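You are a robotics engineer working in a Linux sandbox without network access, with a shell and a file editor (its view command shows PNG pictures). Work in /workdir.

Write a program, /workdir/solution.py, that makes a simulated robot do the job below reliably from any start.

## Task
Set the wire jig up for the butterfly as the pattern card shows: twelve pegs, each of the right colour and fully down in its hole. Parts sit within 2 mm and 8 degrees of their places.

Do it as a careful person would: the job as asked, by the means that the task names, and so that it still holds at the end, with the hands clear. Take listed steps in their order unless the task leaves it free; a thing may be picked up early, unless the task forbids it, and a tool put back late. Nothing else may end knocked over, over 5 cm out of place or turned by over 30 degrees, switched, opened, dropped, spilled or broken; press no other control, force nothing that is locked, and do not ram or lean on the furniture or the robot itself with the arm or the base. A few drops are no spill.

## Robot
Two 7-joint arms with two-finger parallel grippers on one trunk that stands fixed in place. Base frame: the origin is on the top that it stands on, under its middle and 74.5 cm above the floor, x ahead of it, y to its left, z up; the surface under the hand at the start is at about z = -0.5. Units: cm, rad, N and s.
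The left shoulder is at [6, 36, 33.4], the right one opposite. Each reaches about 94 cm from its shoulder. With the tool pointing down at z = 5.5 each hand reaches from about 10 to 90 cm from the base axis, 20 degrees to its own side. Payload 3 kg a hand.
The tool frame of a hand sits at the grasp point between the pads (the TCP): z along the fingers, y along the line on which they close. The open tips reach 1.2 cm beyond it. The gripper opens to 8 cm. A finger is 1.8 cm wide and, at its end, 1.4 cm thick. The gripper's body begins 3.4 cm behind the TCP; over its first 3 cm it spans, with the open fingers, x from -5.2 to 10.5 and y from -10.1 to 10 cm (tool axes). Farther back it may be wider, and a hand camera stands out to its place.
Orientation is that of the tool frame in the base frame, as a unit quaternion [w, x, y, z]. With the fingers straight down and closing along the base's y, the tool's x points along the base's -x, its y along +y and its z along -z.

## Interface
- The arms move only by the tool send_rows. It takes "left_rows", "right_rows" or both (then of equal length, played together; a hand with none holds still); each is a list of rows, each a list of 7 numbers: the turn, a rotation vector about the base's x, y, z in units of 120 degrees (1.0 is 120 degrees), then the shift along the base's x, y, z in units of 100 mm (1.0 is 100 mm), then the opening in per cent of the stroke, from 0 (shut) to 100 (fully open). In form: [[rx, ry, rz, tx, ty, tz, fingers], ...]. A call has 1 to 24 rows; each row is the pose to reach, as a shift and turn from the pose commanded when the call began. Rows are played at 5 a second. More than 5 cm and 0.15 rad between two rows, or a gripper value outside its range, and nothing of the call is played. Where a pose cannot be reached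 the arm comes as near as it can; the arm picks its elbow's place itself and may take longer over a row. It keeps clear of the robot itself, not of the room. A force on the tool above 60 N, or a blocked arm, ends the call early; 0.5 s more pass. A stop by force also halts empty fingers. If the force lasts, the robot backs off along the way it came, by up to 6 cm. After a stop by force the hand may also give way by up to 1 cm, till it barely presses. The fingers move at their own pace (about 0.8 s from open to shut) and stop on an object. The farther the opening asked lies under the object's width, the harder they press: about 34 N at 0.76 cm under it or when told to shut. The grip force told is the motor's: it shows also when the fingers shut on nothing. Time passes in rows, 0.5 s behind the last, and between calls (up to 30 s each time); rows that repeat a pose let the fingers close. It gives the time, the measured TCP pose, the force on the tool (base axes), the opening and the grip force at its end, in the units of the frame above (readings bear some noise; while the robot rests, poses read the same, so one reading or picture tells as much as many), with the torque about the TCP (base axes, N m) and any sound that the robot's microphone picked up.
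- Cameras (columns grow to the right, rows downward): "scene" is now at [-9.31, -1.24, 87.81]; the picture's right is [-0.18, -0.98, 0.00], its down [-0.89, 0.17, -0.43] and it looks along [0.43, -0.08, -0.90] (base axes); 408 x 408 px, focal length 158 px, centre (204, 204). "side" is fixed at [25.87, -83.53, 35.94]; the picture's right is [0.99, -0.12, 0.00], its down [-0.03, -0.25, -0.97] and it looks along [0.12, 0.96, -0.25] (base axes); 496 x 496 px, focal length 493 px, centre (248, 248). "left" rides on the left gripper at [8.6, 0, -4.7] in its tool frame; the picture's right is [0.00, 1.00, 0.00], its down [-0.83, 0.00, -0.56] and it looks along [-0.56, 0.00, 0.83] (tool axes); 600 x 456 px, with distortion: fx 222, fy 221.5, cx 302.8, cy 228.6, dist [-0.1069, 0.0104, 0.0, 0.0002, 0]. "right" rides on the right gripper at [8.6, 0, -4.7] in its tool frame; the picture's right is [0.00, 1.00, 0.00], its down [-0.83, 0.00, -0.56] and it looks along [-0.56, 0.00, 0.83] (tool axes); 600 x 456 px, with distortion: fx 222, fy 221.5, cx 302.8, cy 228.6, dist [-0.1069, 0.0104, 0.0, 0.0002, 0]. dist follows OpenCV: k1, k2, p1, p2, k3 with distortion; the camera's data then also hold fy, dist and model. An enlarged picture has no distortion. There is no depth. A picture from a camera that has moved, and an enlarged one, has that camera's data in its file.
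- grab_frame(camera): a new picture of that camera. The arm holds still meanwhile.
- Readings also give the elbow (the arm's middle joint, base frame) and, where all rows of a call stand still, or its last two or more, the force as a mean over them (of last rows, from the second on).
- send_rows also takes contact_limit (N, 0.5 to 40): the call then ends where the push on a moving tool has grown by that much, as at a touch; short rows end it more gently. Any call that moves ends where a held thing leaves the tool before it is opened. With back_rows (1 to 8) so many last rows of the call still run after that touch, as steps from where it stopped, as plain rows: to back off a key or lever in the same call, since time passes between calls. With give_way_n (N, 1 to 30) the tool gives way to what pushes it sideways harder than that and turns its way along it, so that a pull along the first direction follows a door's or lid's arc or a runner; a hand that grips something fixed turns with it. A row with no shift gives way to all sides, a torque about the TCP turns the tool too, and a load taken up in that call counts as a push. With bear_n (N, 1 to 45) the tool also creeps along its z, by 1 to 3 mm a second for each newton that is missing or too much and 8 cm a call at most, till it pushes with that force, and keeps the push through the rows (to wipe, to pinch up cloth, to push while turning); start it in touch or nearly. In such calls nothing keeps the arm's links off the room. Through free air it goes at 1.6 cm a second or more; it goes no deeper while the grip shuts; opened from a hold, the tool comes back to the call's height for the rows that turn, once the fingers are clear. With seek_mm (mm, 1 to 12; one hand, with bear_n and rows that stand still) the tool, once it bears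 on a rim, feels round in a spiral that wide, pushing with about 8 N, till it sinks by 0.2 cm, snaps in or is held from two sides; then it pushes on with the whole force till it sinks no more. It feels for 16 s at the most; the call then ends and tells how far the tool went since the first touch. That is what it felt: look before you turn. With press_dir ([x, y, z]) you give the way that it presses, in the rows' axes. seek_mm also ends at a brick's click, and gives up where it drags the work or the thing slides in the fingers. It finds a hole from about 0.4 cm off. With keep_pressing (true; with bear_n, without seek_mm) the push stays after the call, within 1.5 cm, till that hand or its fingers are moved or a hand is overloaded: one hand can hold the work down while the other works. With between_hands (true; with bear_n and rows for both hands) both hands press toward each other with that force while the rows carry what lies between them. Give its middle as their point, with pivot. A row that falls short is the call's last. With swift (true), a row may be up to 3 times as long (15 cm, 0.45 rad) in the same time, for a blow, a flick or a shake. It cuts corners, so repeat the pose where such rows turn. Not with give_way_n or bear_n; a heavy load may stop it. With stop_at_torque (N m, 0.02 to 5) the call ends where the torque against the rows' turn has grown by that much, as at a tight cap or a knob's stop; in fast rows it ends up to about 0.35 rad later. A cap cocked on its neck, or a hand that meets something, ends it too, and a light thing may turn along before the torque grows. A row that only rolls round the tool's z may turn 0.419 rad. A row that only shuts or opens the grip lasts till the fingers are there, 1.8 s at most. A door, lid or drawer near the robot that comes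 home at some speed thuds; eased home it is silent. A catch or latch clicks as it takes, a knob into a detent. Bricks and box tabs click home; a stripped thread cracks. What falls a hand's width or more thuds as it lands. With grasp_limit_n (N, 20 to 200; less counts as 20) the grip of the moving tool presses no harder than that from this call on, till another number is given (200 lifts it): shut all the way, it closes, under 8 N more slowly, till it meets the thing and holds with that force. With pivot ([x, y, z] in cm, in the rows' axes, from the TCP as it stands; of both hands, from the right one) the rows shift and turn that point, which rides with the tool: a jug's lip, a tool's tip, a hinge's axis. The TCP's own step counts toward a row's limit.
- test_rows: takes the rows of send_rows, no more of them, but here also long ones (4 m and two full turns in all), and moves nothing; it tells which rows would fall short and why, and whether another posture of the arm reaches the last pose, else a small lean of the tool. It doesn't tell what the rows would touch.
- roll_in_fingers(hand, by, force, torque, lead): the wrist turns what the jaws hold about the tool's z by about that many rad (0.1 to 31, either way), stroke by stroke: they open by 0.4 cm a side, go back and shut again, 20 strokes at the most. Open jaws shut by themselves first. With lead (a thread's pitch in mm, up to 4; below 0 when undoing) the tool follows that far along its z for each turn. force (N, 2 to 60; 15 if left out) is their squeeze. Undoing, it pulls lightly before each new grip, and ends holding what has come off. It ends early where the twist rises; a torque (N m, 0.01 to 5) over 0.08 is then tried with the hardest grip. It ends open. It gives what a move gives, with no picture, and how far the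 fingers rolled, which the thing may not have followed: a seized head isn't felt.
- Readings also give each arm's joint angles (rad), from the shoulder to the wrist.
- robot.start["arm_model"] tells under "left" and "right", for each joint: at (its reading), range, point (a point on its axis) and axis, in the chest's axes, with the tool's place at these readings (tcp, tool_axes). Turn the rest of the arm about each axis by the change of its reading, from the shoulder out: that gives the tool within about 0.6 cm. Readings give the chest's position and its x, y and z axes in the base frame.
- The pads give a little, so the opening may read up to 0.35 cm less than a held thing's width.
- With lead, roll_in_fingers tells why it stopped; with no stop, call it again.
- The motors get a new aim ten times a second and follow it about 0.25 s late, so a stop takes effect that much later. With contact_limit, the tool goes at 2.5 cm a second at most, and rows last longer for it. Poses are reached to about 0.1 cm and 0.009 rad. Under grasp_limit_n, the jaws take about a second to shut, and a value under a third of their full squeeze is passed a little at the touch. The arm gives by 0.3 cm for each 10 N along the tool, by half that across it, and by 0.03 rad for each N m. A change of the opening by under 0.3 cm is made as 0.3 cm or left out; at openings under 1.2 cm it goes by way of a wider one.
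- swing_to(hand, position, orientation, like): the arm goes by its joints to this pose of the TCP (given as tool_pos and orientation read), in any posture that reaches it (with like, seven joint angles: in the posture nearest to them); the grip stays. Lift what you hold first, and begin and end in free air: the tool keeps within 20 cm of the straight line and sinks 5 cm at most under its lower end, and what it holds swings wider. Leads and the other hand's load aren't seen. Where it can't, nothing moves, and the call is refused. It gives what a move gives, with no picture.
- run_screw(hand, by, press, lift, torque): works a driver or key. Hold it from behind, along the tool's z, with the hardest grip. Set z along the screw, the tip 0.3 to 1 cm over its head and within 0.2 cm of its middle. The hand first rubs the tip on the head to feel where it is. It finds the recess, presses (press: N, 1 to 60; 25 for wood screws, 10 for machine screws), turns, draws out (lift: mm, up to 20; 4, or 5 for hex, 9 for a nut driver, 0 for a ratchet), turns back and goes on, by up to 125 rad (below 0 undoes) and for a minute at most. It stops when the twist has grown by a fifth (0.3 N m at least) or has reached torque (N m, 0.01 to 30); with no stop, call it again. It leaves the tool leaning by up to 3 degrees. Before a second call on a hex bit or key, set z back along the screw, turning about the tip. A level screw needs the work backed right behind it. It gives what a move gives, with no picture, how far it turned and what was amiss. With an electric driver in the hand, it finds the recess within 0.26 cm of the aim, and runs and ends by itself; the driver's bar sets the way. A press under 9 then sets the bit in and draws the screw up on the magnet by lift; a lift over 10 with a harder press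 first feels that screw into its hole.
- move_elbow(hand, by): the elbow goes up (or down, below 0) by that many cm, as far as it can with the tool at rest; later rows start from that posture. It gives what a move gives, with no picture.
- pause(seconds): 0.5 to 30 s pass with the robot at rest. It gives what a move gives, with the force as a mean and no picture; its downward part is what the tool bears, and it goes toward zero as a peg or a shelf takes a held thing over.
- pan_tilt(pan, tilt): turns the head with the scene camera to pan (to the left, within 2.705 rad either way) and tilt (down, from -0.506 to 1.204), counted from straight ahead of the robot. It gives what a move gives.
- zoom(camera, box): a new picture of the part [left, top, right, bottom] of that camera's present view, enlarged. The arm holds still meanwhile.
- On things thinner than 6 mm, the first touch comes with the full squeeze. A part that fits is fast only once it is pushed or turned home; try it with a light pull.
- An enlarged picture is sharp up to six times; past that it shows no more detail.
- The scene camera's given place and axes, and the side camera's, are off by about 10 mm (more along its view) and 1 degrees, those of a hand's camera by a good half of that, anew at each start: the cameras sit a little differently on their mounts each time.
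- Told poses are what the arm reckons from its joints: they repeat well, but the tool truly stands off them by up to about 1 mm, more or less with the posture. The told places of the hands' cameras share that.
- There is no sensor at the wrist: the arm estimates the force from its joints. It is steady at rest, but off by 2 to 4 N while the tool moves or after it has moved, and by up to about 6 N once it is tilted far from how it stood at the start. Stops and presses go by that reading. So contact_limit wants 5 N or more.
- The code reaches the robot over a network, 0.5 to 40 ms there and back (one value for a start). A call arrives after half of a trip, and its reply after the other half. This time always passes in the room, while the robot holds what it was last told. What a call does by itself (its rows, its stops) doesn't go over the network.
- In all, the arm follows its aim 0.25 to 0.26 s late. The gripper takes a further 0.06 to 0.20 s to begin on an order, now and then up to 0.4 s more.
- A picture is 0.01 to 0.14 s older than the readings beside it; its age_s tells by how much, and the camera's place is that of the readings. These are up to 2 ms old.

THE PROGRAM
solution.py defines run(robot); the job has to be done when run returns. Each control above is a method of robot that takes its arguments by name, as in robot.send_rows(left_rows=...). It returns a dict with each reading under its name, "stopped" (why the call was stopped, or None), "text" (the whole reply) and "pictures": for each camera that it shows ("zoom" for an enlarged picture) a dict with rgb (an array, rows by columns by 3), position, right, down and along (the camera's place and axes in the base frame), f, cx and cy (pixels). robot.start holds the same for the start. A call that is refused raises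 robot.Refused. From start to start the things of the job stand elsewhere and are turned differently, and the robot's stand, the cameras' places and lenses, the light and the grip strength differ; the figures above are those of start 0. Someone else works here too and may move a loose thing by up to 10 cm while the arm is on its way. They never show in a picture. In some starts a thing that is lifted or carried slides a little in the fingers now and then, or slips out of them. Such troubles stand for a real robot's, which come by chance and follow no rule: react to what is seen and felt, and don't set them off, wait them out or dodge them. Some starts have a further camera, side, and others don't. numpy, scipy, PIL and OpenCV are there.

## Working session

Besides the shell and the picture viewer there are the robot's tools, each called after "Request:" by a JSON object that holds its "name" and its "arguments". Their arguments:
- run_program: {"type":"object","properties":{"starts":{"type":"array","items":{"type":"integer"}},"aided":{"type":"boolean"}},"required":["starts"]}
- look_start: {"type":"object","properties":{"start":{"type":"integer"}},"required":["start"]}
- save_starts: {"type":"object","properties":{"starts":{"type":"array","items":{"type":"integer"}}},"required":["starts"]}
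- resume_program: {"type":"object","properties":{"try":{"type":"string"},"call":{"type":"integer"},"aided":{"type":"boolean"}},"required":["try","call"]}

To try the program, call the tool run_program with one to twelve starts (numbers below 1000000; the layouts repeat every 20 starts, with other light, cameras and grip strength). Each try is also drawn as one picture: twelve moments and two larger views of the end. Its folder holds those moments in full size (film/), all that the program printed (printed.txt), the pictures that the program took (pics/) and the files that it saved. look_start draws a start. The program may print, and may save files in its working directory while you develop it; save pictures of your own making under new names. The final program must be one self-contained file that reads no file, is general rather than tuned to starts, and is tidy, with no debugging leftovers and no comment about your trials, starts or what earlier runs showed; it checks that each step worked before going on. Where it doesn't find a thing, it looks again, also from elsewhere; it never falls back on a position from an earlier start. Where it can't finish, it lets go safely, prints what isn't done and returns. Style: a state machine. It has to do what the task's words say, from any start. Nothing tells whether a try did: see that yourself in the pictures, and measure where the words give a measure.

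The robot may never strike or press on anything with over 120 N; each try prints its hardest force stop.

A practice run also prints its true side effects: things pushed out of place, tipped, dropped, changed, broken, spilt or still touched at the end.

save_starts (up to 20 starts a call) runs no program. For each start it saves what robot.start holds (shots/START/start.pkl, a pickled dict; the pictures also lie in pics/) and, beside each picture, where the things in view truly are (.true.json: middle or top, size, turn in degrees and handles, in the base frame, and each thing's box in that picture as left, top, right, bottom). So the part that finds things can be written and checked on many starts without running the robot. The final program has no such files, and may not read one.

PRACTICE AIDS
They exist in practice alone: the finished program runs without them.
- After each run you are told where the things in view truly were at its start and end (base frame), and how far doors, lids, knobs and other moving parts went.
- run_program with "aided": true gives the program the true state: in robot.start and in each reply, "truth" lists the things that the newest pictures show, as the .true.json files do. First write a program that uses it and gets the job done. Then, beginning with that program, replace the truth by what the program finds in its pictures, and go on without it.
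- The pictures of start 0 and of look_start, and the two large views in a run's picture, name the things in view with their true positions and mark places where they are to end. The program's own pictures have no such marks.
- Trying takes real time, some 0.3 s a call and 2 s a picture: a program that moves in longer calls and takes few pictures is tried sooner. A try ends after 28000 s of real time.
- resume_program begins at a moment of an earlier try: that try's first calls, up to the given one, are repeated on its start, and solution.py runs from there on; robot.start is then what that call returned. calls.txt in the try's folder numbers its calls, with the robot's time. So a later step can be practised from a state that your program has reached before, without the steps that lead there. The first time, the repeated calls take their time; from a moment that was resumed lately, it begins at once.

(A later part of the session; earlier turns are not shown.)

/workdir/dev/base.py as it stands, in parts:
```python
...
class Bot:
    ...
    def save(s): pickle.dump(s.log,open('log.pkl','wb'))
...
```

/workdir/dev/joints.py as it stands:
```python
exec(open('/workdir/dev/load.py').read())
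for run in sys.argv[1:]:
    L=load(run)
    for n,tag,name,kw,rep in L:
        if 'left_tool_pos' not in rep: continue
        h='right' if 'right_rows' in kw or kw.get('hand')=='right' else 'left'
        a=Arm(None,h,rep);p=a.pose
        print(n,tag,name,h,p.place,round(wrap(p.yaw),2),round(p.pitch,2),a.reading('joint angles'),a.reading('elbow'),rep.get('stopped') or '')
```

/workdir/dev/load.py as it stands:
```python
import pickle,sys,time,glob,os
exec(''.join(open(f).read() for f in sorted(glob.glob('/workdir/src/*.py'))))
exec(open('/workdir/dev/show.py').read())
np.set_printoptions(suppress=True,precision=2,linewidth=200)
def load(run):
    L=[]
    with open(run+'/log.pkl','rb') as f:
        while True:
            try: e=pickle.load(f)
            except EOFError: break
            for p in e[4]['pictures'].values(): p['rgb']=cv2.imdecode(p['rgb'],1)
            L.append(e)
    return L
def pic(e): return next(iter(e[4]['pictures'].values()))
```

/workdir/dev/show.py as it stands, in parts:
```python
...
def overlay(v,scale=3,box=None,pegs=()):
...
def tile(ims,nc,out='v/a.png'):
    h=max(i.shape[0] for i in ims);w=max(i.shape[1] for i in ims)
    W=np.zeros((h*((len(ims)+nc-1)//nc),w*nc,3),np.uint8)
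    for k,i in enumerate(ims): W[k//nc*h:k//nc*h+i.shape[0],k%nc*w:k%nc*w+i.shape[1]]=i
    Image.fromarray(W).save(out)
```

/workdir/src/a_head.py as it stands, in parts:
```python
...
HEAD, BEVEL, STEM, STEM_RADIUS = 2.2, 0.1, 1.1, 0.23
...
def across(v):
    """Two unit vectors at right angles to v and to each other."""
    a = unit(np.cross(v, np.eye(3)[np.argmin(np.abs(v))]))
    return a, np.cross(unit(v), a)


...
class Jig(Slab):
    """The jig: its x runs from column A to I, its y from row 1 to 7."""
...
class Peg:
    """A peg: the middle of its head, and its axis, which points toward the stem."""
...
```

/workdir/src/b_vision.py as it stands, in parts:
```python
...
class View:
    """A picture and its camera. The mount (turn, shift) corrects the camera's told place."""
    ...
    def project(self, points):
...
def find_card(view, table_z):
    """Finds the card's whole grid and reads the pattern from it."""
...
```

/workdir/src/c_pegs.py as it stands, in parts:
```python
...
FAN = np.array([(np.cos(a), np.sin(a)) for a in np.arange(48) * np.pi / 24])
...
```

Request:
{"name": "run_program", "arguments": {"starts": [3,14,16,8,29,13,19,32,27,10], "aided": true}}

```text
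start 3: the program ran to its end; ended at 86 s after 92 calls; force stops 0; side effects: none; picture: runs/009_start3/film.png
truly, at the start (base frame, cm): wire jig middle [29.4, 2.4, 1.2], turned -173.0 degrees; blue jig peg middle [20.6, 17.1, 1.6], turned 103.0 degrees; blue jig peg middle [36.2, -13.0, 2.5], turned -78.0 degrees; red jig peg middle [29.6, 18.5, 2.5], turned -78.0 degrees; red jig peg middle [37.2, -17.7, 2.5], turned -78.0 degrees; green jig peg middle [34.3, 19.5, 2.5], turned -78.0 degrees; green jig peg middle [41.9, -16.7, 2.5], turned -78.0 degrees; green jig peg middle [23.9, 22.3, 2.5], turned -78.0 degrees; green jig peg middle [31.5, -14.0, 2.5], turned -78.0 degrees; yellow jig peg middle [33.3, 24.2, 2.5], turned -78.0 degrees; yellow jig peg middle [32.5, -18.6, 2.5], turned -78.0 degrees; yellow jig peg middle [28.6, 23.2, 2.5], turned -78.0 degrees; yellow jig peg middle [40.9, -12.0, 2.5], turned -78.0 degrees; pattern card middle [54.5, 12.6, 12.8], turned -75.0 degrees; peg block middle [36.7, -15.3, 1.1], turned -78.0 degrees; wire jig board middle [31.9, 2.6, -0.1], turned -78.0 degrees
truly, at the end (base frame, cm): wire jig middle [29.4, 2.4, 1.2], turned -173.0 degrees; blue jig peg middle [20.6, 17.1, 1.6], turned 103.0 degrees; blue jig peg middle [36.2, -13.0, 2.5], turned -78.0 degrees; red jig peg middle [29.6, 18.5, 2.5], turned -78.0 degrees; red jig peg middle [37.2, -17.7, 2.5], turned -78.0 degrees; green jig peg middle [34.3, 19.5, 2.5], turned -78.0 degrees; green jig peg middle [41.9, -16.7, 2.5], turned -78.0 degrees; green jig peg middle [23.9, 22.3, 2.5], turned -78.0 degrees; green jig peg middle [31.5, -14.0, 2.5], turned -78.0 degrees; yellow jig peg middle [33.3, 24.2, 2.5], turned -78.0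 degrees; yellow jig peg middle [32.5, -18.6, 2.5], turned -78.0 degrees; yellow jig peg middle [28.6, 23.2, 2.5], turned -78.0 degrees; yellow jig peg middle [40.9, -12.0, 2.5], turned -78.0 degrees
park [40.04 40.03 53.96] [-0.04 -0.64 -0.05  2.14 -0.03  1.64 -0.09]
park [ 39.98 -40.02  53.98] [ 0.17 -0.66 -0.19  2.14 -0.11  1.65  0.01]
[ 0.96 -0.33  0.02  2.46  0.01  1.01  0.98]
card [50.98 16.77 11.22]
[63, 63, 63, 63] [ 0.01 -0.01  0.01 -0.3   0.48 -0.87] [29.39  2.38  2.22] 0.13762072218084143 [{'name': 'wire jig', 'centre': [29.4, 2.4, 1.2], 'size': [21.0, 17.0, 1.8], 'yaw': -173.0, 'tilt': 0, 'foot_top_z': [0.3, 2.1]}]
[ 0.97  0.52  0.15  2.   -0.13  0.63  1.21]
park [39.93 39.99 53.92] [ 0.54 -0.73 -0.41  2.13 -0.27  1.69  0.19]
[ 0.96 -0.34  0.02  2.46  0.01  1.01  0.98]
card [51.67 15.89 11.48]
[63, 63, 63, 63] [ 0.01  0.01  0.    0.11 -0.04 -1.19] [29.4   2.37  2.15] 0.13013580385469936 [{'name': 'wire jig', 'centre': [29.4, 2.4, 1.2], 'size': [21.0, 17.0, 1.8], 'yaw': -173.0, 'tilt': 0, 'foot_top_z': [0.3, 2.1]}]
[ 1.14  0.65  0.01  1.76 -0.02  0.73  1.16]
park [ 39.94 -40.03  53.97] [ 0.71 -0.79 -0.5   2.12 -0.35  1.73  0.29]

start 14: the program ran to its end; ended at 97 s after 108 calls; force stops 0; side effects: none; picture: runs/009_start14/film.png
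truly, at the start (base frame, cm): wire jig middle [26.1, 3.1, 0.9], turned -172.0 degrees; blue jig peg middle [18.7, 20.1, 1.7], turned -129.0 degrees; blue jig peg middle [27.1, -12.6, 2.2], turned -95.0 degrees; red jig peg middle [29.3, 15.3, 1.0], turned 175.0 degrees; red jig peg middle [26.7, -17.4, 2.2], turned -95.0 degrees; green jig peg middle [34.7, 19.0, 2.2], turned -95.0 degrees; green jig peg middle [31.5, -17.8, 2.2], turned -95.0 degrees; green jig peg middle [25.5, 24.7, 2.2], turned -95.0 degrees; green jig peg middle [22.3, -12.2, 2.2], turned -95.0 degrees; yellow jig peg middle [35.1, 23.8, 2.2], turned -95.0 degrees; yellow jig peg middle [21.9, -17.0, 2.2], turned -95.0 degrees; yellow jig peg middle [30.3, 24.2, 2.2], turned -95.0 degrees; yellow jig peg middle [31.9, -13.0, 2.2], turned -95.0 degrees; pattern card middle [53.4, -4.6, 12.5], turned -97.0 degrees; peg block middle [30.1, 21.8, 0.8], turned -95.0 degrees; peg block middle [26.9, -15.0, 0.8], turned -95.0 degrees
truly, at the end (base frame, cm): wire jig middle [26.1, 3.1, 0.9], turned -172.0 degrees; blue jig peg middle [18.7, 20.1, 1.7], turned -129.0 degrees; blue jig peg middle [27.1, -12.6, 2.2], turned -95.0 degrees; red jig peg middle [29.3, 15.3, 1.0], turned 175.0 degrees; red jig peg middle [26.7, -17.4, 2.2], turned -95.0 degrees; green jig peg middle [34.7, 19.0, 2.2], turned -95.0 degrees; green jig peg middle [31.5, -17.8, 2.2], turned -95.0 degrees; green jig peg middle [25.5, 24.7, 2.2], turned -95.0 degrees; green jig peg middle [22.3, -12.2, 2.2], turned -95.0 degrees; yellow jig peg middle [35.1, 23.8, 2.2], turned -95.0 degrees; yellow jig peg middle [21.9, -17.0, 2.2], turned -95.0 degrees; yellow jig peg middle [30.3, 24.2, 2.2], turned -95.0 degrees; yellow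 jig peg middle [31.9, -13.0, 2.2], turned -95.0 degrees
park [40.05 39.96 53.99] [ 0.01 -0.64 -0.08  2.14 -0.05  1.64 -0.06]
park [ 40.05 -40.    53.98] [ 0.11 -0.65 -0.15  2.13 -0.09  1.65 -0.01]
[ 0.96 -0.34  0.03  2.46  0.01  1.02  0.98]
card [51.03  0.8  11.42]
[63, 63, 63, 63] [ 0.01  0.    0.   -0.6   0.27 -0.01] [26.04  3.11  1.87] 0.18243602315536833 [{'name': 'wire jig', 'centre': [26.1, 3.1, 0.9], 'size': [21.0, 17.0, 1.8], 'yaw': -172.0, 'tilt': 0, 'foot_top_z': [0.0, 1.8]}]
[ 1.4   0.41 -0.12  2.21  0.09  0.53  1.21]
park [39.95 39.98 54.04] [ 0.9  -0.87 -0.58  2.11 -0.44  1.79  0.4 ]
[ 0.96 -0.33  0.02  2.46  0.01  1.02  0.98]
card [51.41 -0.22 10.98]
[63, 63, 63, 63] [ 0.    0.   -0.01  0.4   0.24 -0.4 ] [26.09  3.05  1.78] 0.14779617715525717 [{'name': 'wire jig', 'centre': [26.1, 3.1, 0.9], 'size': [21.0, 17.0, 1.8], 'yaw': -172.0, 'tilt': 0, 'foot_top_z': [0.0, 1.8]}]
[ 1.09  0.66  0.03  1.75 -0.03  0.72  1.13]
park [ 40.02 -39.95  54.06] [ 0.67 -0.77 -0.47  2.12 -0.32  1.72  0.26]

start 16: the program ran to its end; ended at 95 s after 104 calls; force stops 0; side effects: none; picture: runs/009_start16/film.png
truly, at the start (base frame, cm): wire jig middle [29.7, -2.7, 1.1], turned -97.0 degrees; blue jig peg middle [27.8, 13.7, 2.3], turned -97.0 degrees; blue jig peg middle [28.8, -18.8, 2.3], turned -97.0 degrees; red jig peg middle [32.6, 13.1, 2.3], turned -97.0 degrees; red jig peg middle [28.2, -23.6, 2.3], turned -97.0 degrees; green jig peg middle [37.4, 12.6, 2.3], turned -97.0 degrees; green jig peg middle [33.0, -24.2, 2.3], turned -97.0 degrees; green jig peg middle [29.7, 22.7, 0.9], turned -8.0 degrees; green jig peg middle [24.0, -18.3, 2.3], turned -97.0 degrees; yellow jig peg middle [37.9, 17.3, 2.3], turned -97.0 degrees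; yellow jig peg middle [23.4, -23.0, 2.3], turned -97.0 degrees; yellow jig peg middle [33.2, 17.9, 2.3], turned -97.0 degrees; yellow jig peg middle [33.5, -19.4, 2.3], turned -97.0 degrees; pattern card middle [53.3, -10.2, 12.6], turned -100.0 degrees; peg block middle [28.5, -21.2, 1.0], turned -97.0 degrees; peg block middle [32.9, 15.5, 1.0], turned -97.0 degrees
truly, at the end (base frame, cm): wire jig middle [29.7, -2.7, 1.1], turned -97.0 degrees; blue jig peg middle [27.8, 13.7, 2.3], turned -97.0 degrees; blue jig peg middle [28.8, -18.8, 2.3], turned -97.0 degrees; red jig peg middle [32.6, 13.1, 2.3], turned -97.0 degrees; red jig peg middle [28.2, -23.6, 2.3], turned -97.0 degrees; green jig peg middle [37.4, 12.6, 2.3], turned -97.0 degrees; green jig peg middle [33.0, -24.2, 2.3], turned -97.0 degrees; green jig peg middle [29.7, 22.7, 0.9], turned -8.0 degrees; green jig peg middle [24.0, -18.3, 2.3], turned -97.0 degrees; yellow jig peg middle [37.9, 17.3, 2.3], turned -97.0 degrees; yellow jig peg middle [23.4, -23.0, 2.3], turned -97.0 degrees; yellow jig peg middle [33.2, 17.9, 2.3], turned -97.0 degrees; yellow jig peg middle [33.5, -19.4, 2.3], turned -97.0 degrees
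park [39.98 39.99 53.97] [ 0.05 -0.65 -0.11  2.14 -0.06  1.64 -0.04]
park [ 39.88 -39.95  53.98] [ 0.   -0.65 -0.08  2.14 -0.04  1.64 -0.06]
[ 0.96 -0.33  0.02  2.46  0.01  1.01  0.98]
card [50.54 -5.   11.98]
[63, 63, 63, 63] [ 0.01  0.    0.01 -0.26  0.27  0.74] [29.65 -2.75  2.  ] 0.10373258874234637 [{'name': 'wire jig', 'centre': [29.7, -2.7, 1.1], 'size': [21.0, 17.0, 1.8], 'yaw': -97.0, 'tilt': 0, 'foot_top_z': [0.2, 2.0]}]
[ 1.22  0.54  0.07  1.97 -0.05  0.64  1.31]
park [39.95 39.94 54.04] [ 0.71 -0.78 -0.5   2.12 -0.34  1.73  0.28]
[ 0.97 -0.34  0.01  2.46  0.01  1.01  0.98]
card [51.79 -5.65 11.4 ]
[63, 63, 63, 63] [ 0.01  0.01 -0.01  0.22  0.1  -0.58] [29.72 -2.68  1.98] 0.159845858197059 [{'name': 'wire jig', 'centre': [29.7, -2.7, 1.1], 'size': [21.0, 17.0, 1.8], 'yaw': -97.0, 'tilt': 0, 'foot_top_z': [0.2, 2.0]}]
[ 0.88  0.56  0.15  1.94 -0.13  0.65  1.11]
park [ 39.97 -40.    53.9 ] [ 0.49 -0.72 -0.38  2.13 -0.25  1.68  0.17]

start 8: the program ran to its end; ended at 97 s after 101 calls; force stops 0; side effects: none; picture: runs/009_start8/film.png
truly, at the start (base frame, cm): wire jig middle [27.1, -1.2, 1.2], turned -103.0 degrees; blue jig peg middle [24.4, -17.1, 2.4], turned -103.0 degrees; red jig peg middle [31.6, 14.3, 2.4], turned -103.0 degrees; red jig peg middle [23.4, -21.8, 2.4], turned -103.0 degrees; green jig peg middle [36.3, 13.2, 2.4], turned -103.0 degrees; green jig peg middle [28.0, -22.8, 2.4], turned -103.0 degrees; green jig peg middle [29.8, 22.5, 1.9], turned -109.0 degrees; green jig peg middle [19.8, -16.0, 2.4], turned -103.0 degrees; yellow jig peg middle [37.4, 17.9, 2.4], turned -103.0 degrees; yellow jig peg middle [18.3, -24.9, 0.9], turned -12.0 degrees; yellow jig peg middle [32.7, 19.0, 2.4], turned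 -103.0 degrees; yellow jig peg middle [29.1, -18.1, 2.4], turned -103.0 degrees; pattern card middle [53.2, 4.2, 12.7], turned -108.0 degrees; peg block middle [23.9, -19.4, 1.1], turned -103.0 degrees; peg block middle [32.2, 16.6, 1.1], turned -103.0 degrees; wire jig board middle [27.1, -1.2, -0.1], turned -103.0 degrees
truly, at the end (base frame, cm): wire jig middle [27.1, -1.2, 1.2], turned -103.0 degrees; blue jig peg middle [18.3, 15.3, 1.1], turned 140.0 degrees; blue jig peg middle [24.4, -17.1, 2.4], turned -103.0 degrees; red jig peg middle [31.6, 14.3, 2.4], turned -103.0 degrees; red jig peg middle [23.4, -21.8, 2.4], turned -103.0 degrees; green jig peg middle [36.3, 13.3, 2.4], turned -103.0 degrees; green jig peg middle [28.0, -22.8, 2.4], turned -103.0 degrees; green jig peg middle [29.8, 22.5, 1.9], turned -109.0 degrees; green jig peg middle [19.8, -16.0, 2.4], turned -103.0 degrees; yellow jig peg middle [37.4, 17.9, 2.4], turned -103.0 degrees; yellow jig peg middle [18.3, -24.9, 0.9], turned -12.0 degrees; yellow jig peg middle [32.7, 19.0, 2.4], turned -103.0 degrees; yellow jig peg middle [29.1, -18.1, 2.4], turned -103.0 degrees
park [40.03 40.02 53.92] [ 0.04 -0.65 -0.1   2.14 -0.06  1.64 -0.05]
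park [ 39.99 -40.03  53.97] [-0.1  -0.64 -0.01  2.14 -0.01  1.64 -0.11]
[ 0.97 -0.34  0.01  2.46  0.01  1.01  0.98]
card [52.69  9.03 10.52]
[63, 63, 63, 63] [ 0.   -0.    0.01  0.42  0.7  -1.35] [27.01 -1.22  2.07] 0.12033252769758462 [{'name': 'wire jig', 'centre': [27.1, -1.2, 1.2], 'size': [21.0, 17.0, 1.8], 'yaw': -103.0, 'tilt': 0, 'foot_top_z': [0.3, 2.1]}]
SETBACK peg yellow swing_to was refused: it found no way there; nothing moved [ 18.25 -24.88  17.21] [ 0.88  0.47  0.53  1.93 -0.33  0.83  1.58] _joint angles: [-0.099, -0.639, -0.012, 2.138, -0.007, 1.644, -0.11]
right_elbow: [-6.22, -34.9, 63.69]
left joints allow a turn about the tool's z of: [0.698, -0.349]
chest position: [0.02, -0.01, 33.39]
chest axes: [[1.0, 0.0, 0.0], [0.0, 1.0, 0.0], [0.0, 0.0, 1.0]]
head pan, tilt: [-0.145, 1.175]
park [39.98 40.01 53.97] [ 0.28 -0.67 -0.25  2.14 -0.15  1.66  0.06]
[ 0.96 -0.33  0.02  2.46  0.01  1.02  0.98]
card [51.21  9.1  11.86]
[63, 63, 63, 63] [0.   0.   0.   0.11 0.13 0.7 ] [27.02 -1.31  2.02] 0.12421470233016407 [{'name': 'wire jig', 'centre': [27.1, -1.2, 1.2], 'size': [21.0, 17.0, 1.8], 'yaw': -103.0, 'tilt': 0, 'foot_top_z': [0.3, 2.1]}]
[ 0.91  0.56  0.14  1.93 -0.12  0.65  1.12]
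park [ 39.98 -40.    53.96] [ 0.51 -0.72 -0.39  2.13 -0.25  1.69  0.18]

start 29: the program crashed; ended at 50 s after 56 calls; force stops 0; side effects: pressed on wallx+ with the arm or base; picture: runs/009_start29/film.png
truly, at the start (base frame, cm): wire jig middle [33.9, -6.5, 1.2], turned -92.0 degrees; blue jig peg middle [28.2, 6.1, 1.5], turned -4.0 degrees; blue jig peg middle [32.7, -22.1, 2.5], turned -91.0 degrees; red jig peg middle [33.1, 10.1, 2.5], turned -91.0 degrees; red jig peg middle [32.7, -26.9, 2.5], turned -91.0 degrees; green jig peg middle [37.9, 10.0, 2.5], turned -91.0 degrees; green jig peg middle [37.5, -27.0, 2.5], turned -91.0 degrees; green jig peg middle [28.4, 14.9, 2.5], turned -91.0 degrees; green jig peg middle [27.9, -22.1, 2.5], turned -91.0 degrees; yellow jig peg middle [38.0, 14.8, 2.5], turned -91.0 degrees; yellow jig peg middle [27.9, -26.9, 2.5], turned -91.0 degrees; yellow jig peg middle [33.2, 14.9, 2.5], turned -91.0 degrees; yellow jig peg middle [37.5, -22.2, 2.5], turned -91.0 degrees; pattern card middle [57.6, 4.3, 12.8], turned -87.0 degrees; peg block middle [32.7, -24.5, 1.1], turned -91.0 degrees
truly, at the end (base frame, cm): wire jig middle [33.9, -6.5, 1.2], turned -92.0 degrees; blue jig peg middle [28.2, 6.1, 1.5], turned -4.0 degrees; blue jig peg middle [32.7, -22.1, 2.5], turned -91.0 degrees; red jig peg middle [33.1, 10.1, 2.5], turned -91.0 degrees; red jig peg middle [32.7, -26.9, 2.5], turned -91.0 degrees; green jig peg middle [37.9, 10.0, 2.5], turned -91.0 degrees; green jig peg middle [37.5, -27.0, 2.5], turned -91.0 degrees; green jig peg middle [28.4, 14.9, 2.5], turned -91.0 degrees; green jig peg middle [27.9, -22.1, 2.5], turned -91.0 degrees; yellow jig peg middle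 [38.0, 14.8, 2.5], turned -91.0 degrees; yellow jig peg middle [27.9, -26.9, 2.5], turned -91.0 degrees; yellow jig peg middle [33.2, 14.9, 2.5], turned -91.0 degrees; yellow jig peg middle [37.5, -22.2, 2.5], turned -91.0 degrees; peg block middle [33.1, 12.5, 1.1], turned -91.0 degrees; pattern card middle [57.6, 4.3, 12.8], turned -87.0 degrees; wire jig board middle [31.9, -6.0, -0.1], turned -91.0 degrees
park [40.09 39.94 54.  ] [ 0.05 -0.64 -0.11  2.14 -0.07  1.65 -0.04]
park [ 39.98 -39.99  53.98] [-0.07 -0.64 -0.03  2.14 -0.02  1.64 -0.1 ]
[ 0.96 -0.33  0.02  2.46  0.    1.02  0.98]
card [53.98  8.83 12.88]
[63, 63, 63, 63] [ 0.   -0.    0.    0.03 -0.68  0.83] [33.87 -6.55  2.13] 0.14137588044971494 [{'name': 'wire jig', 'centre': [33.9, -6.5, 1.2], 'size': [21.0, 17.0, 1.8], 'yaw': -92.0, 'tilt': 0, 'foot_top_z': [0.3, 2.1]}]
[ 1.32  0.67 -0.09  1.74  0.09  0.74  1.19]
Traceback (most recent call last):
  File "solution.py", line 809, in run
    park(a)
    ~~~~^^^
  File "solution.py", line 776, in park
    a.go(Pose((34, a.side * 12, 34)), Pose((40, a.side * 40, 54))); print('park', a.pose.place, a.reading('joint angles'))
    ~~~~^^^^^^^^^^^^^^^^^^^^^^^^^^^^^^^^^^^^^^^^^^^^^^^^^^^^^^^^^^
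  File "solution.py", line 705, in go
    raise Setback(f"the {self.name} hand did not arrive: {stopped or 'out of reach'}")
<run_path>.Setback: the left hand did not arrive: stopped in row 13 (left hand): the arm was blocked (forearm on something outside); the commanded pose is now the measured one

start 13: the program ran to its end; ended at 100 s after 108 calls; force stops 0; side effects: none; picture: runs/009_start13/film.png
truly, at the start (base frame, cm): wire jig middle [27.6, 1.8, 1.0], turned -23.0 degrees; blue jig peg middle [18.7, 21.3, 1.7], turned -88.0 degrees; blue jig peg middle [26.6, -13.4, 2.2], turned -95.0 degrees; red jig peg middle [29.2, 18.6, 2.2], turned -95.0 degrees; red jig peg middle [26.2, -18.2, 2.2], turned -95.0 degrees; green jig peg middle [34.0, 18.2, 2.2], turned -95.0 degrees; green jig peg middle [31.0, -18.6, 2.2], turned -95.0 degrees; green jig peg middle [24.8, 23.8, 2.2], turned -95.0 degrees; green jig peg middle [21.8, -13.1, 2.2], turned -95.0 degrees; yellow jig peg middle [21.4, -17.8, 2.2], turned -95.0 degrees; yellow jig peg middle [29.6, 23.4, 2.2], turned -95.0 degrees; yellow jig peg middle [31.4, -13.8, 2.2], turned -95.0 degrees; pattern card middle [52.6, -4.0, 12.5], turned -97.0 degrees; peg block middle [29.4, 21.0, 0.9], turned -95.0 degrees; peg block middle [26.4, -15.8, 0.9], turned -95.0 degrees
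truly, at the end (base frame, cm): wire jig middle [27.6, 1.8, 1.0], turned -23.0 degrees; blue jig peg middle [18.7, 21.3, 1.7], turned -88.0 degrees; blue jig peg middle [26.6, -13.4, 2.2], turned -95.0 degrees; red jig peg middle [29.2, 18.6, 2.2], turned -95.0 degrees; red jig peg middle [26.2, -18.2, 2.2], turned -95.0 degrees; green jig peg middle [34.0, 18.2, 2.2], turned -95.0 degrees; green jig peg middle [31.0, -18.6, 2.2], turned -95.0 degrees; green jig peg middle [24.8, 23.8, 2.2], turned -95.0 degrees; green jig peg middle [21.8, -13.1, 2.2], turned -95.0 degrees; yellow jig peg middle [34.4, 23.0, 2.2], turned -95.0 degrees; yellow jig peg middle [21.4, -17.8, 2.2], turned -95.0 degrees; yellow jig peg middle [29.6, 23.4, 2.2], turned -95.0 degrees; yellow jig peg middle [31.4, -13.8, 2.2], turned -95.0 degrees
park [39.99 39.98 54.02] [ 0.   -0.64 -0.07  2.14 -0.05  1.65 -0.07]
park [ 39.98 -40.    53.98] [ 0.02 -0.65 -0.09  2.14 -0.05  1.64 -0.05]
[ 0.97 -0.34  0.01  2.46  0.01  1.01  0.98]
card [50.72  0.63 10.81]
[63, 63, 63, 63] [ 0.    0.01 -0.   -0.02  0.28 -0.72] [27.55  1.84  1.82] 0.11157578852099448 [{'name': 'wire jig', 'centre': [27.6, 1.8, 1.0], 'size': [21.0, 17.0, 1.8], 'yaw': -23.0, 'tilt': 0, 'foot_top_z': [0.1, 1.9]}]
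[ 1.08  0.43  0.21  2.18 -0.16  0.55  1.4 ]
park [39.96 39.98 54.05] [ 0.57 -0.73 -0.42  2.12 -0.27  1.7   0.21]
[ 0.96 -0.33  0.02  2.46  0.    1.02  0.98]
card [49.59  0.77 11.87]
[63, 63, 63, 63] [ 0.    0.    0.   -0.01  0.11  0.83] [27.58  1.79  1.8 ] 0.14152653998215214 [{'name': 'wire jig', 'centre': [27.6, 1.8, 1.0], 'size': [21.0, 17.0, 1.8], 'yaw': -23.0, 'tilt': 0, 'foot_top_z': [0.1, 1.9]}]
[ 1.02  0.64  0.12  1.79 -0.11  0.72  1.19]
park [ 39.96 -39.96  54.  ] [ 0.56 -0.73 -0.42  2.13 -0.27  1.7   0.2 ]

start 19: the program ran to its end; ended at 91 s after 104 calls; force stops 0; side effects: none; picture: runs/009_start19/film.png
truly, at the start (base frame, cm): wire jig middle [27.5, 11.4, 1.7], turned 83.0 degrees; blue jig peg middle [24.7, 26.9, 2.9], turned -83.0 degrees; blue jig peg middle [33.2, -4.5, 2.9], turned -83.0 degrees; red jig peg middle [29.4, 27.5, 2.9], turned -83.0 degrees; red jig peg middle [33.7, -9.3, 2.9], turned -83.0 degrees; green jig peg middle [34.2, 28.1, 2.9], turned -83.0 degrees; green jig peg middle [38.5, -8.7, 2.9], turned -83.0 degrees; green jig peg middle [24.1, 31.7, 2.9], turned -83.0 degrees; green jig peg middle [28.4, -5.0, 2.9], turned -83.0 degrees; yellow jig peg middle [37.1, 30.2, 2.4], turned -35.0 degrees; yellow jig peg middle [29.0, -9.8, 2.9], turned -83.0 degrees; yellow jig peg middle [28.9, 32.3, 2.9], turned -83.0 degrees; yellow jig peg middle [37.9, -3.9, 2.9], turned -83.0 degrees; pattern card middle [56.2, 9.9, 13.2], turned -78.0 degrees; peg block middle [33.5, -6.9, 1.6], turned -83.0 degrees; peg block middle [29.2, 29.9, 1.6], turned -83.0 degrees
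truly, at the end (base frame, cm): wire jig middle [27.5, 11.4, 1.7], turned 83.0 degrees; blue jig peg middle [24.7, 26.9, 2.9], turned -83.0 degrees; blue jig peg middle [33.2, -4.5, 2.9], turned -83.0 degrees; red jig peg middle [29.4, 27.5, 2.9], turned -83.0 degrees; red jig peg middle [33.7, -9.3, 2.9], turned -83.0 degrees; green jig peg middle [34.2, 28.1, 2.9], turned -83.0 degrees; green jig peg middle [38.5, -8.7, 2.9], turned -83.0 degrees; green jig peg middle [24.1, 31.7, 2.9], turned -83.0 degrees; green jig peg middle [28.4, -5.0, 2.9], turned -83.0 degrees; yellow jig peg middle [37.1, 30.2, 2.4], turned -35.0 degrees; yellow jig peg middle [29.0, -9.8, 2.9], turned -83.0 degrees; yellow jig peg middle [28.9, 32.3, 2.9], turned -83.0 degrees; yellow jig peg middle [37.9, -3.9, 2.9], turned -83.0 degrees
park [39.98 39.92 53.97] [-0.21 -0.65  0.06  2.14  0.04  1.64 -0.16]
park [ 40.13 -39.95  53.95] [ 0.3  -0.67 -0.27  2.13 -0.17  1.67  0.08]
[ 0.97 -0.33  0.01  2.46  0.01  1.02  0.98]
card [53.73 14.41 12.35]
[63, 63, 63, 63] [ 0.02 -0.   -0.01 -0.65 -0.16 -1.17] [27.49 11.33  2.63] 0.10790703766079446 [{'name': 'wire jig', 'centre': [27.5, 11.4, 1.7], 'size': [21.0, 17.0, 1.8], 'yaw': 83.0, 'tilt': 0, 'foot_top_z': [0.8, 2.6]}]
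[ 0.85  0.32  0.24  2.36 -0.17  0.48  1.22]
park [39.98 40.   54.02] [ 0.47 -0.71 -0.37  2.13 -0.23  1.69  0.16]
[ 0.94 -0.33  0.04  2.46  0.02  1.02  0.97]
card [53.41 13.22 11.61]
[63, 63, 63, 63] [-0.    0.   -0.01  0.27 -0.18 -1.09] [27.44 11.21  2.41] 0.1896032139121786 [{'name': 'wire jig', 'centre': [27.5, 11.4, 1.7], 'size': [21.0, 17.0, 1.8], 'yaw': 83.0, 'tilt': 0, 'foot_top_z': [0.8, 2.6]}]
[ 1.07  0.85  0.09  1.4  -0.08  0.9   1.18]
park [ 39.92 -39.98  53.88] [ 0.62 -0.75 -0.45  2.13 -0.3   1.71  0.23]

start 32: the program crashed; ended at 52 s after 56 calls; force stops 0; side effects: none; picture: runs/009_start32/film.png
truly, at the start (base frame, cm): wire jig middle [26.8, 0.9, 0.9], turned -76.0 degrees; blue jig peg middle [13.2, 14.6, 1.7], turned 38.0 degrees; blue jig peg middle [31.8, -14.4, 2.2], turned -76.0 degrees; red jig peg middle [23.8, 16.8, 2.2], turned -76.0 degrees; red jig peg middle [33.0, -19.1, 2.2], turned -76.0 degrees; green jig peg middle [28.4, 18.0, 2.2], turned -76.0 degrees; green jig peg middle [37.7, -17.9, 2.2], turned -76.0 degrees; green jig peg middle [17.8, 22.9, 1.7], turned -64.0 degrees; green jig peg middle [27.2, -15.6, 2.2], turned -76.0 degrees; yellow jig peg middle [27.2, 22.6, 2.2], turned -76.0 degrees; yellow jig peg middle [28.4, -20.3, 2.2], turned -76.0 degrees; yellow jig peg middle [22.6, 21.4, 2.2], turned -76.0 degrees; yellow jig peg middle [36.5, -13.2, 2.2], turned -76.0 degrees; pattern card middle [48.3, 15.0, 12.5], turned -78.0 degrees; peg block middle [32.4, -16.8, 0.8], turned -76.0 degrees; peg block middle [23.2, 19.1, 0.8], turned -76.0 degrees
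truly, at the end (base frame, cm): wire jig middle [26.8, 0.9, 0.9], turned -76.0 degrees; blue jig peg middle [13.2, 14.6, 1.7], turned 38.0 degrees; blue jig peg middle [31.8, -14.4, 2.2], turned -76.0 degrees; red jig peg middle [23.8, 16.8, 2.2], turned -76.0 degrees; red jig peg middle [33.0, -19.1, 2.2], turned -76.0 degrees; green jig peg middle [28.4, 18.0, 2.2], turned -76.0 degrees; green jig peg middle [37.7, -17.9, 2.2], turned -76.0 degrees; green jig peg middle [17.8, 22.9, 1.7], turned -64.0 degrees; green jig peg middle [27.2, -15.6, 2.2], turned -76.0 degrees; yellow jig peg middle [27.2, 22.6, 2.2], turned -76.0 degrees; yellow jig peg middle [28.4, -20.3, 2.2], turned -76.0 degrees; yellow jig peg middle [22.6, 21.4, 2.2], turned -76.0 degrees; yellow jig peg middle [36.5, -13.2, 2.2], turned -76.0 degrees; pattern card middle [48.3, 15.0, 12.5], turned -78.0 degrees
park [39.97 40.06 53.98] [-0.01 -0.64 -0.07  2.14 -0.04  1.64 -0.07]
park [ 40.02 -40.03  53.98] [ 0.07 -0.65 -0.12  2.14 -0.07  1.65 -0.03]
[ 0.97 -0.33  0.02  2.46  0.    1.01  0.98]
card [44.81 18.88 10.62]
[63, 63, 63, 63] [-0.01  0.    0.01 -0.14  0.19 -0.71] [26.77  0.87  1.8 ] 0.18597611832047534 [{'name': 'wire jig', 'centre': [26.8, 0.9, 0.9], 'size': [21.0, 17.0, 1.8], 'yaw': -76.0, 'tilt': 0, 'foot_top_z': [0.0, 1.8]}]
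[ 1.02  0.53  0.17  2.   -0.14  0.62  1.28]
Traceback (most recent call last):
  File "solution.py", line 809, in run
    park(a)
    ~~~~^^^
  File "solution.py", line 776, in park
    a.go(Pose((34, a.side * 12, 34)), Pose((40, a.side * 40, 54))); print('park', a.pose.place, a.reading('joint angles'))
    ~~~~^^^^^^^^^^^^^^^^^^^^^^^^^^^^^^^^^^^^^^^^^^^^^^^^^^^^^^^^^^
  File "solution.py", line 705, in go
    raise Setback(f"the {self.name} hand did not arrive: {stopped or 'out of reach'}")
<run_path>.Setback: the left hand did not arrive: stopped in row 17 (left hand): the arm was blocked (forearm on something outside); the commanded pose is now the measured one

start 27: the program ran to its end; ended at 96 s after 107 calls; force stops 0; side effects: none; picture: runs/009_start27/film.png
truly, at the start (base frame, cm): wire jig middle [26.8, 1.8, 0.7], turned -175.0 degrees; blue jig peg middle [16.9, 16.1, 1.5], turned -68.0 degrees; blue jig peg middle [25.2, -12.9, 2.0], turned -92.0 degrees; red jig peg middle [26.2, 19.3, 2.0], turned -92.0 degrees; red jig peg middle [25.1, -17.7, 2.0], turned -92.0 degrees; green jig peg middle [31.0, 19.2, 2.0], turned -92.0 degrees; green jig peg middle [29.9, -17.8, 2.0], turned -92.0 degrees; green jig peg middle [21.6, 24.3, 2.0], turned -92.0 degrees; green jig peg middle [20.4, -12.7, 2.0], turned -92.0 degrees; yellow jig peg middle [35.5, 21.6, 1.5], turned -40.0 degrees; yellow jig peg middle [20.3, -17.5, 2.0], turned -92.0 degrees; yellow jig peg middle [26.4, 24.1, 2.0], turned -92.0 degrees; yellow jig peg middle [30.0, -13.0, 2.0], turned -92.0 degrees; pattern card middle [50.6, -4.3, 12.3], turned -94.0 degrees; peg block middle [26.3, 21.7, 0.6], turned -92.0 degrees; peg block middle [25.2, -15.3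, 0.6], turned -92.0 degrees
truly, at the end (base frame, cm): wire jig middle [26.8, 1.8, 0.7], turned -175.0 degrees; blue jig peg middle [16.9, 16.1, 1.5], turned -68.0 degrees; blue jig peg middle [25.2, -12.9, 2.0], turned -92.0 degrees; red jig peg middle [26.2, 19.3, 2.0], turned -92.0 degrees; red jig peg middle [25.1, -17.7, 2.0], turned -92.0 degrees; green jig peg middle [31.0, 19.2, 2.0], turned -92.0 degrees; green jig peg middle [29.9, -17.8, 2.0], turned -92.0 degrees; green jig peg middle [21.6, 24.3, 2.0], turned -92.0 degrees; green jig peg middle [20.4, -12.7, 2.0], turned -92.0 degrees; yellow jig peg middle [35.5, 21.6, 1.5], turned -40.0 degrees; yellow jig peg middle [20.3, -17.5, 2.0], turned -92.0 degrees; yellow jig peg middle [26.4, 24.1, 2.0], turned -92.0 degrees; yellow jig peg middle [30.0, -13.0, 2.0], turned -92.0 degrees
park [39.92 40.02 53.96] [ 0.03 -0.65 -0.1   2.14 -0.06  1.64 -0.05]
park [ 39.93 -40.07  53.92] [ 0.79 -0.81 -0.53  2.12 -0.38  1.75  0.33]
[ 0.96 -0.34  0.02  2.46  0.    1.01  0.98]
card [48.23  0.44 10.97]
[63, 63, 63, 63] [ 0.    0.   -0.    0.13  0.29 -0.29] [26.79  1.81  1.62] 0.28884256921692497 [{'name': 'wire jig', 'centre': [26.8, 1.8, 0.7], 'size': [21.0, 17.0, 1.8], 'yaw': -175.0, 'tilt': 0, 'foot_top_z': [-0.2, 1.6]}]
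[ 1.07  0.42  0.23  2.21 -0.18  0.53  1.44]
park [40.03 39.9  53.95] [ 0.55 -0.73 -0.41  2.13 -0.27  1.69  0.2 ]
[ 1.07 -0.33 -0.09  2.46 -0.03  1.02  1.  ]
card [47.96  0.63 10.68]
[63, 63, 63, 63] [ 0.   -0.   -0.    0.1   0.51 -0.25] [26.73  1.79  1.62] 0.16670531129057764 [{'name': 'wire jig', 'centre': [26.8, 1.8, 0.7], 'size': [21.0, 17.0, 1.8], 'yaw': -175.0, 'tilt': 0, 'foot_top_z': [-0.2, 1.6]}]
[ 0.97  0.64  0.14  1.83 -0.14  0.68  1.18]
park [ 40.02 -39.97  54.05] [ 0.54 -0.72 -0.41  2.12 -0.27  1.7   0.19]

start 10: the program crashed; ended at 54 s after 56 calls; force stops 0; side effects: none; picture: runs/009_start10/film.png
truly, at the start (base frame, cm): wire jig middle [27.6, 1.4, 0.9], turned -76.0 degrees; blue jig peg middle [14.1, 17.3, 1.7], turned 58.0 degrees; blue jig peg middle [32.4, -14.0, 2.2], turned -76.0 degrees; red jig peg middle [24.7, 17.3, 2.2], turned -76.0 degrees; red jig peg middle [33.5, -18.6, 2.2], turned -76.0 degrees; green jig peg middle [29.4, 18.4, 2.2], turned -76.0 degrees; green jig peg middle [38.2, -17.5, 2.2], turned -76.0 degrees; green jig peg middle [18.9, 20.8, 2.2], turned -76.0 degrees; green jig peg middle [27.7, -15.1, 2.2], turned -76.0 degrees; yellow jig peg middle [28.2, 23.1, 2.2], turned -76.0 degrees; yellow jig peg middle [28.8, -19.8, 2.2], turned -76.0 degrees; yellow jig peg middle [23.6, 22.0, 2.2], turned -76.0 degrees; yellow jig peg middle [37.0, -12.8, 2.2], turned -76.0 degrees; pattern card middle [52.6, 7.4, 12.5], turned -75.0 degrees; peg block middle [24.1, 19.6, 0.8], turned -76.0 degrees; peg block middle [32.9, -16.3, 0.8], turned -76.0 degrees
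truly, at the end (base frame, cm): wire jig middle [27.6, 1.4, 0.9], turned -76.0 degrees; blue jig peg middle [14.1, 17.3, 1.7], turned 58.0 degrees; blue jig peg middle [32.4, -14.0, 2.2], turned -76.0 degrees; red jig peg middle [24.7, 17.3, 2.2], turned -76.0 degrees; red jig peg middle [33.5, -18.6, 2.2], turned -76.0 degrees; green jig peg middle [29.4, 18.4, 2.2], turned -76.0 degrees; green jig peg middle [38.2, -17.5, 2.2], turned -76.0 degrees; green jig peg middle [18.9, 20.8, 2.2], turned -76.0 degrees; green jig peg middle [27.7, -15.1, 2.2], turned -76.0 degrees; yellow jig peg middle [28.2, 23.1, 2.2], turned -76.0 degrees; yellow jig peg middle [28.8, -19.8, 2.2], turned -76.0 degrees; yellow jig peg middle [23.6, 22.0, 2.2], turned -76.0 degrees; yellow jig peg middle [37.0, -12.8, 2.2], turned -76.0 degrees
park [39.98 39.98 53.96] [-0.04 -0.65 -0.05  2.14 -0.03  1.64 -0.08]
park [ 40.   -40.09  53.97] [ 0.09 -0.65 -0.14  2.14 -0.08  1.64 -0.03]
[ 0.97 -0.33  0.01  2.46  0.01  1.02  0.97]
card [47.78 10.77 11.24]
[63, 63, 63, 63] [-0.   -0.   -0.    0.54  0.55  0.53] [27.59  1.41  1.88] 0.14693201114815224 [{'name': 'wire jig', 'centre': [27.6, 1.4, 0.9], 'size': [21.0, 17.0, 1.8], 'yaw': -76.0, 'tilt': 0, 'foot_top_z': [0.0, 1.8]}]
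[ 1.02  0.52  0.17  2.02 -0.14  0.61  1.28]
Traceback (most recent call last):
  File "solution.py", line 809, in run
    park(a)
    ~~~~^^^
  File "solution.py", line 776, in park
    a.go(Pose((34, a.side * 12, 34)), Pose((40, a.side * 40, 54))); print('park', a.pose.place, a.reading('joint angles'))
    ~~~~^^^^^^^^^^^^^^^^^^^^^^^^^^^^^^^^^^^^^^^^^^^^^^^^^^^^^^^^^^
  File "solution.py", line 705, in go
    raise Setback(f"the {self.name} hand did not arrive: {stopped or 'out of reach'}")
<run_path>.Setback: the left hand did not arrive: stopped in row 18 (left hand): the arm was blocked (forearm on something outside); the commanded pose is now the measured one
```

```bash
cd /workdir && for s in 29 32 10 3; do python3 dev/joints.py runs/009_start$s | grep " left " | tail -2; done; python3 - <<'E'
from PIL import Image
W=Image.new('RGB',(1280,3*400))
for i,s in enumerate((29,32,10)):
    W.paste(Image.open(f'/workdir/runs/009_start{s}/film.png').crop((0,600,1280,1000)),(0,400*i))
W.save('/workdir/v/a.png')
E
```

```text
55 peg yellow send_rows left [ 27.86 -26.85   9.53] 0.0 0.0 [ 1.32  0.67 -0.09  1.74  0.09  0.74  1.19] [13.21 11.11 53.21] 
56 peg yellow send_rows left [34.41 15.45 34.92] -0.03 0.03 [ 1.   -0.63 -0.32  2.58 -0.22  1.23  0.8 ] [ 1.59 47.89 63.5 ] stopped in row 13 (left hand): the arm was blocked (forearm on something outside); the commanded pose is now the measured one
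55 peg yellow send_rows left [ 28.34 -20.23   9.32] -0.0 0.01 [ 1.02  0.53  0.17  2.   -0.14  0.62  1.28] [16.81 15.72 56.62] 
56 peg yellow send_rows left [37.54 28.04 45.55] 0.0 -0.01 [ 0.53 -0.77 -0.2   2.43 -0.14  1.47  0.4 ] [-7.11 45.69 61.71] stopped in row 17 (left hand): the arm was blocked (forearm on something outside); the commanded pose is now the measured one
55 peg yellow send_rows left [ 28.74 -19.71   9.35] 0.0 -0.0 [ 1.02  0.52  0.17  2.02 -0.14  0.61  1.28] [16.79 15.89 56.81] 
56 peg yellow send_rows left [39.89 39.42 53.54] 0.01 -0.0 [ 0.48 -0.72 -0.37  2.15 -0.24  1.67  0.18] [-5.91 45.6  62.2 ] stopped in row 18 (left hand): the arm was blocked (forearm on something outside); the commanded pose is now the measured one
40 peg yellow send_rows left [ 32.51 -18.63   9.69] 0.0 -0.0 [ 0.97  0.52  0.15  2.   -0.13  0.63  1.21] [17.89 16.4  56.71] 
41 peg yellow send_rows left [39.93 39.99 53.92] -0.0 -0.0 [ 0.54 -0.73 -0.41  2.13 -0.27  1.69  0.19] [-5.6  46.69 61.99] 
```

View /workdir/v/a.png

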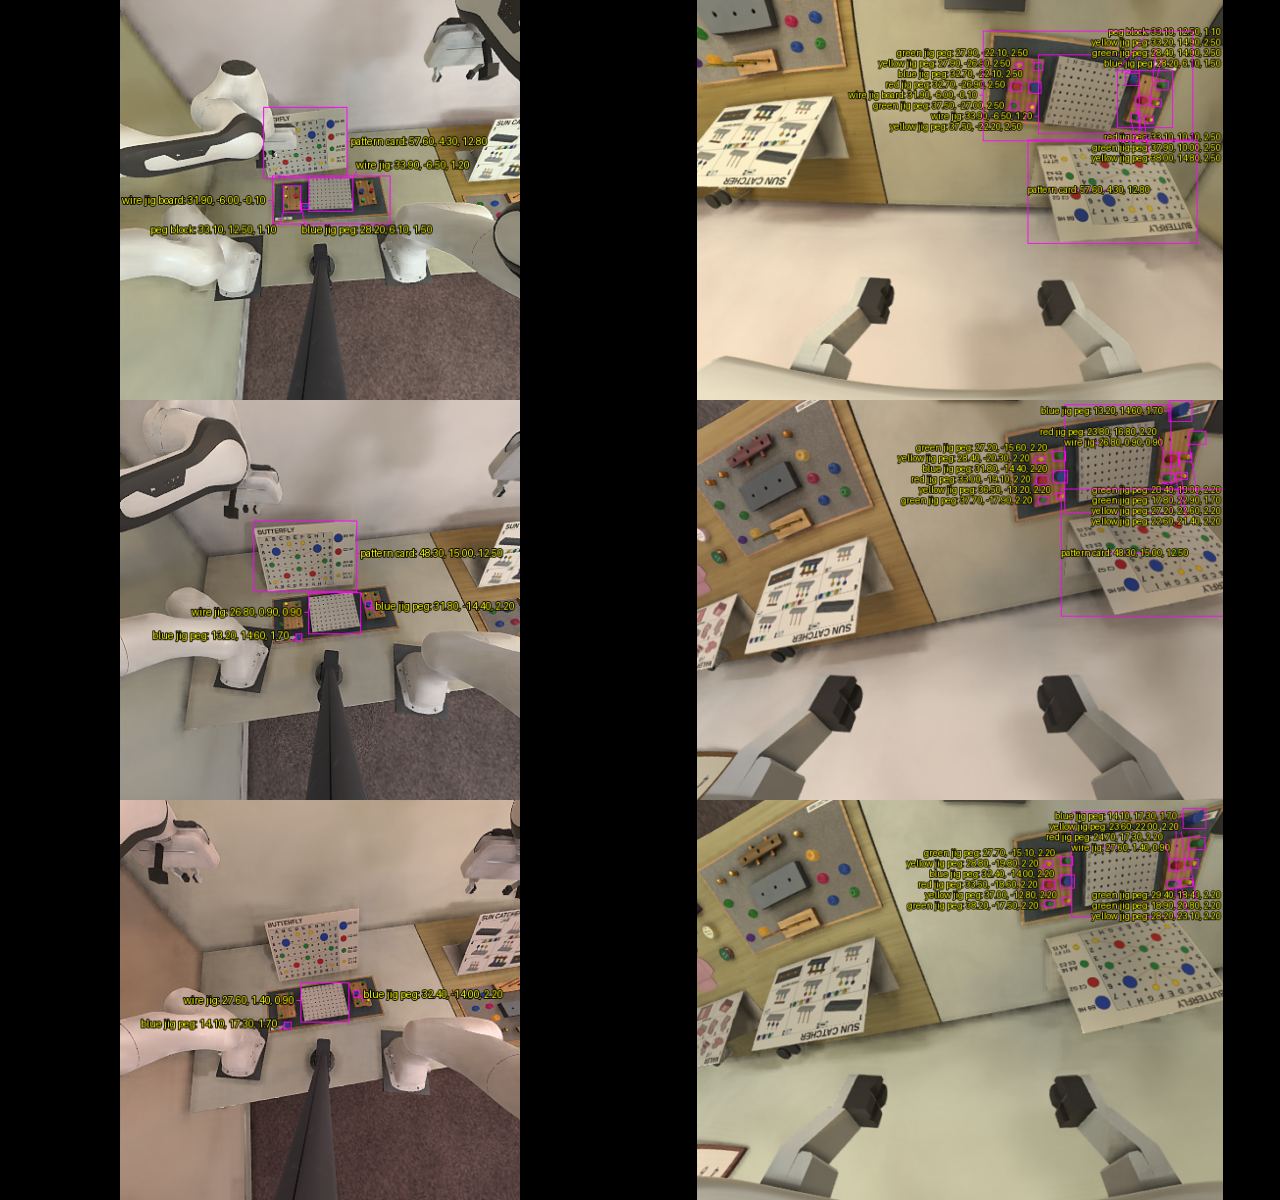

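```bash
cd /workdir && cat >> dev/load.py <<'E'
def true_peg(t):
    col=t['name'].split()[0]; c=np.array(t['centre'],float)
    a=np.radians(t['yaw']-90); tl=np.radians(t['tilt'])
    ax=np.array([np.cos(a)*np.sin(tl),np.sin(a)*np.sin(tl),-np.cos(tl)])
    return Peg(col,c-ax*STEM/2,ax)
def sil(v,p,grow=0):
    ring=FAN@across(p.axis)
    pts=np.vstack([p.crown-p.axis*grow+ring*(p.radius+grow-0.05),p.shoulder+p.axis*grow+ring*(p.radius+grow)])
    m=np.zeros(v.picture['rgb'].shape[:2],np.uint8)
    if (p.middle-v.place)@v.axes[:,2]>3: cv2.fillConvexPoly(m,cv2.convexHull(np.round(v.project(pts)).astype(np.int32)),1)
    return m>0
def sets(run):
    L=load(run); out=[]; T={}
    for e in L:
        for t in e[4].get('truth') or []: T[(t['name'],tuple(np.round(np.array(t['centre'])/0.5)))]=t
        if e[2]=='mount': out.append(dict(e[4],survey=[],pegs=[],run=run)); o=out[-1]; o['jig']=Jig(o['top'],o['yaw']); o['card']=find_card(View(cp,o['mount'],o['white']),o['jig'].table_z)
        elif e[2]=='peg': o['pegs'].append((e[4]['t'],[]))
        elif e[4]['pictures'] and e[1]=='card': cp=pic(e)
        elif e[4]['pictures'] and e[1]=='survey': o['survey'].append(View(pic(e),o['mount'],o['white']))
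        elif e[4]['pictures'] and e[1].startswith('peg'): o['pegs'][-1][1].append(View(pic(e),o['mount'],o['white']))
    for o in out: o['truth']=list(T.values())
    return out
RUNS=sorted(glob.glob('/workdir/runs/00[89]_start*'))
E
cat > dev/t_sheet.py <<'E'
exec(open('/workdir/dev/load.py').read())
ims=[];ly=[]
for run in RUNS:
    for o in sets(run):
        for t,V in o['pegs']:
            if t['tilt']: ly+=[cv2.resize(overlay(v,1,None,[true_peg(t)]),None,fx=.5,fy=.5,interpolation=cv2.INTER_AREA) for v in V]; print(run,t)
            elif 'yellow' in t['name'] and len(V)>1: ims+=[cv2.resize(v.picture['rgb'],None,fx=.4,fy=.4,interpolation=cv2.INTER_AREA) for v in V[:2]]
tile(ims,8);tile(ly,6,'v/b.png')
E
python3 dev/t_sheet.py
```

```text
/workdir/runs/008_start5 {'name': 'blue jig peg', 'centre': [16.8, 22.5, 2.0], 'size': [2.5, 2.5, 3.3], 'yaw': 93.0, 'tilt': 90, 'foot_top_z': [0.3, 3.7]}
/workdir/runs/009_start14 {'name': 'red jig peg', 'centre': [29.3, 15.3, 1.0], 'size': [2.0, 2.0, 3.3], 'yaw': 175.0, 'tilt': 90, 'foot_top_z': [-0.4, 2.4]}
/workdir/runs/009_start16 {'name': 'green jig peg', 'centre': [29.7, 22.7, 0.9], 'size': [1.6, 1.6, 3.3], 'yaw': -8.0, 'tilt': 90, 'foot_top_z': [-0.2, 2.0]}
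/workdir/runs/009_start3 {'name': 'blue jig peg', 'centre': [20.6, 17.1, 1.6], 'size': [2.5, 2.5, 3.3], 'yaw': 103.0, 'tilt': 90, 'foot_top_z': [0.1, 3.0]}
/workdir/runs/009_start8 {'name': 'yellow jig peg', 'centre': [18.3, -24.9, 0.9], 'size': [1.2, 1.2, 3.3], 'yaw': -12.0, 'tilt': 90, 'foot_top_z': [0.0, 1.7]}
```

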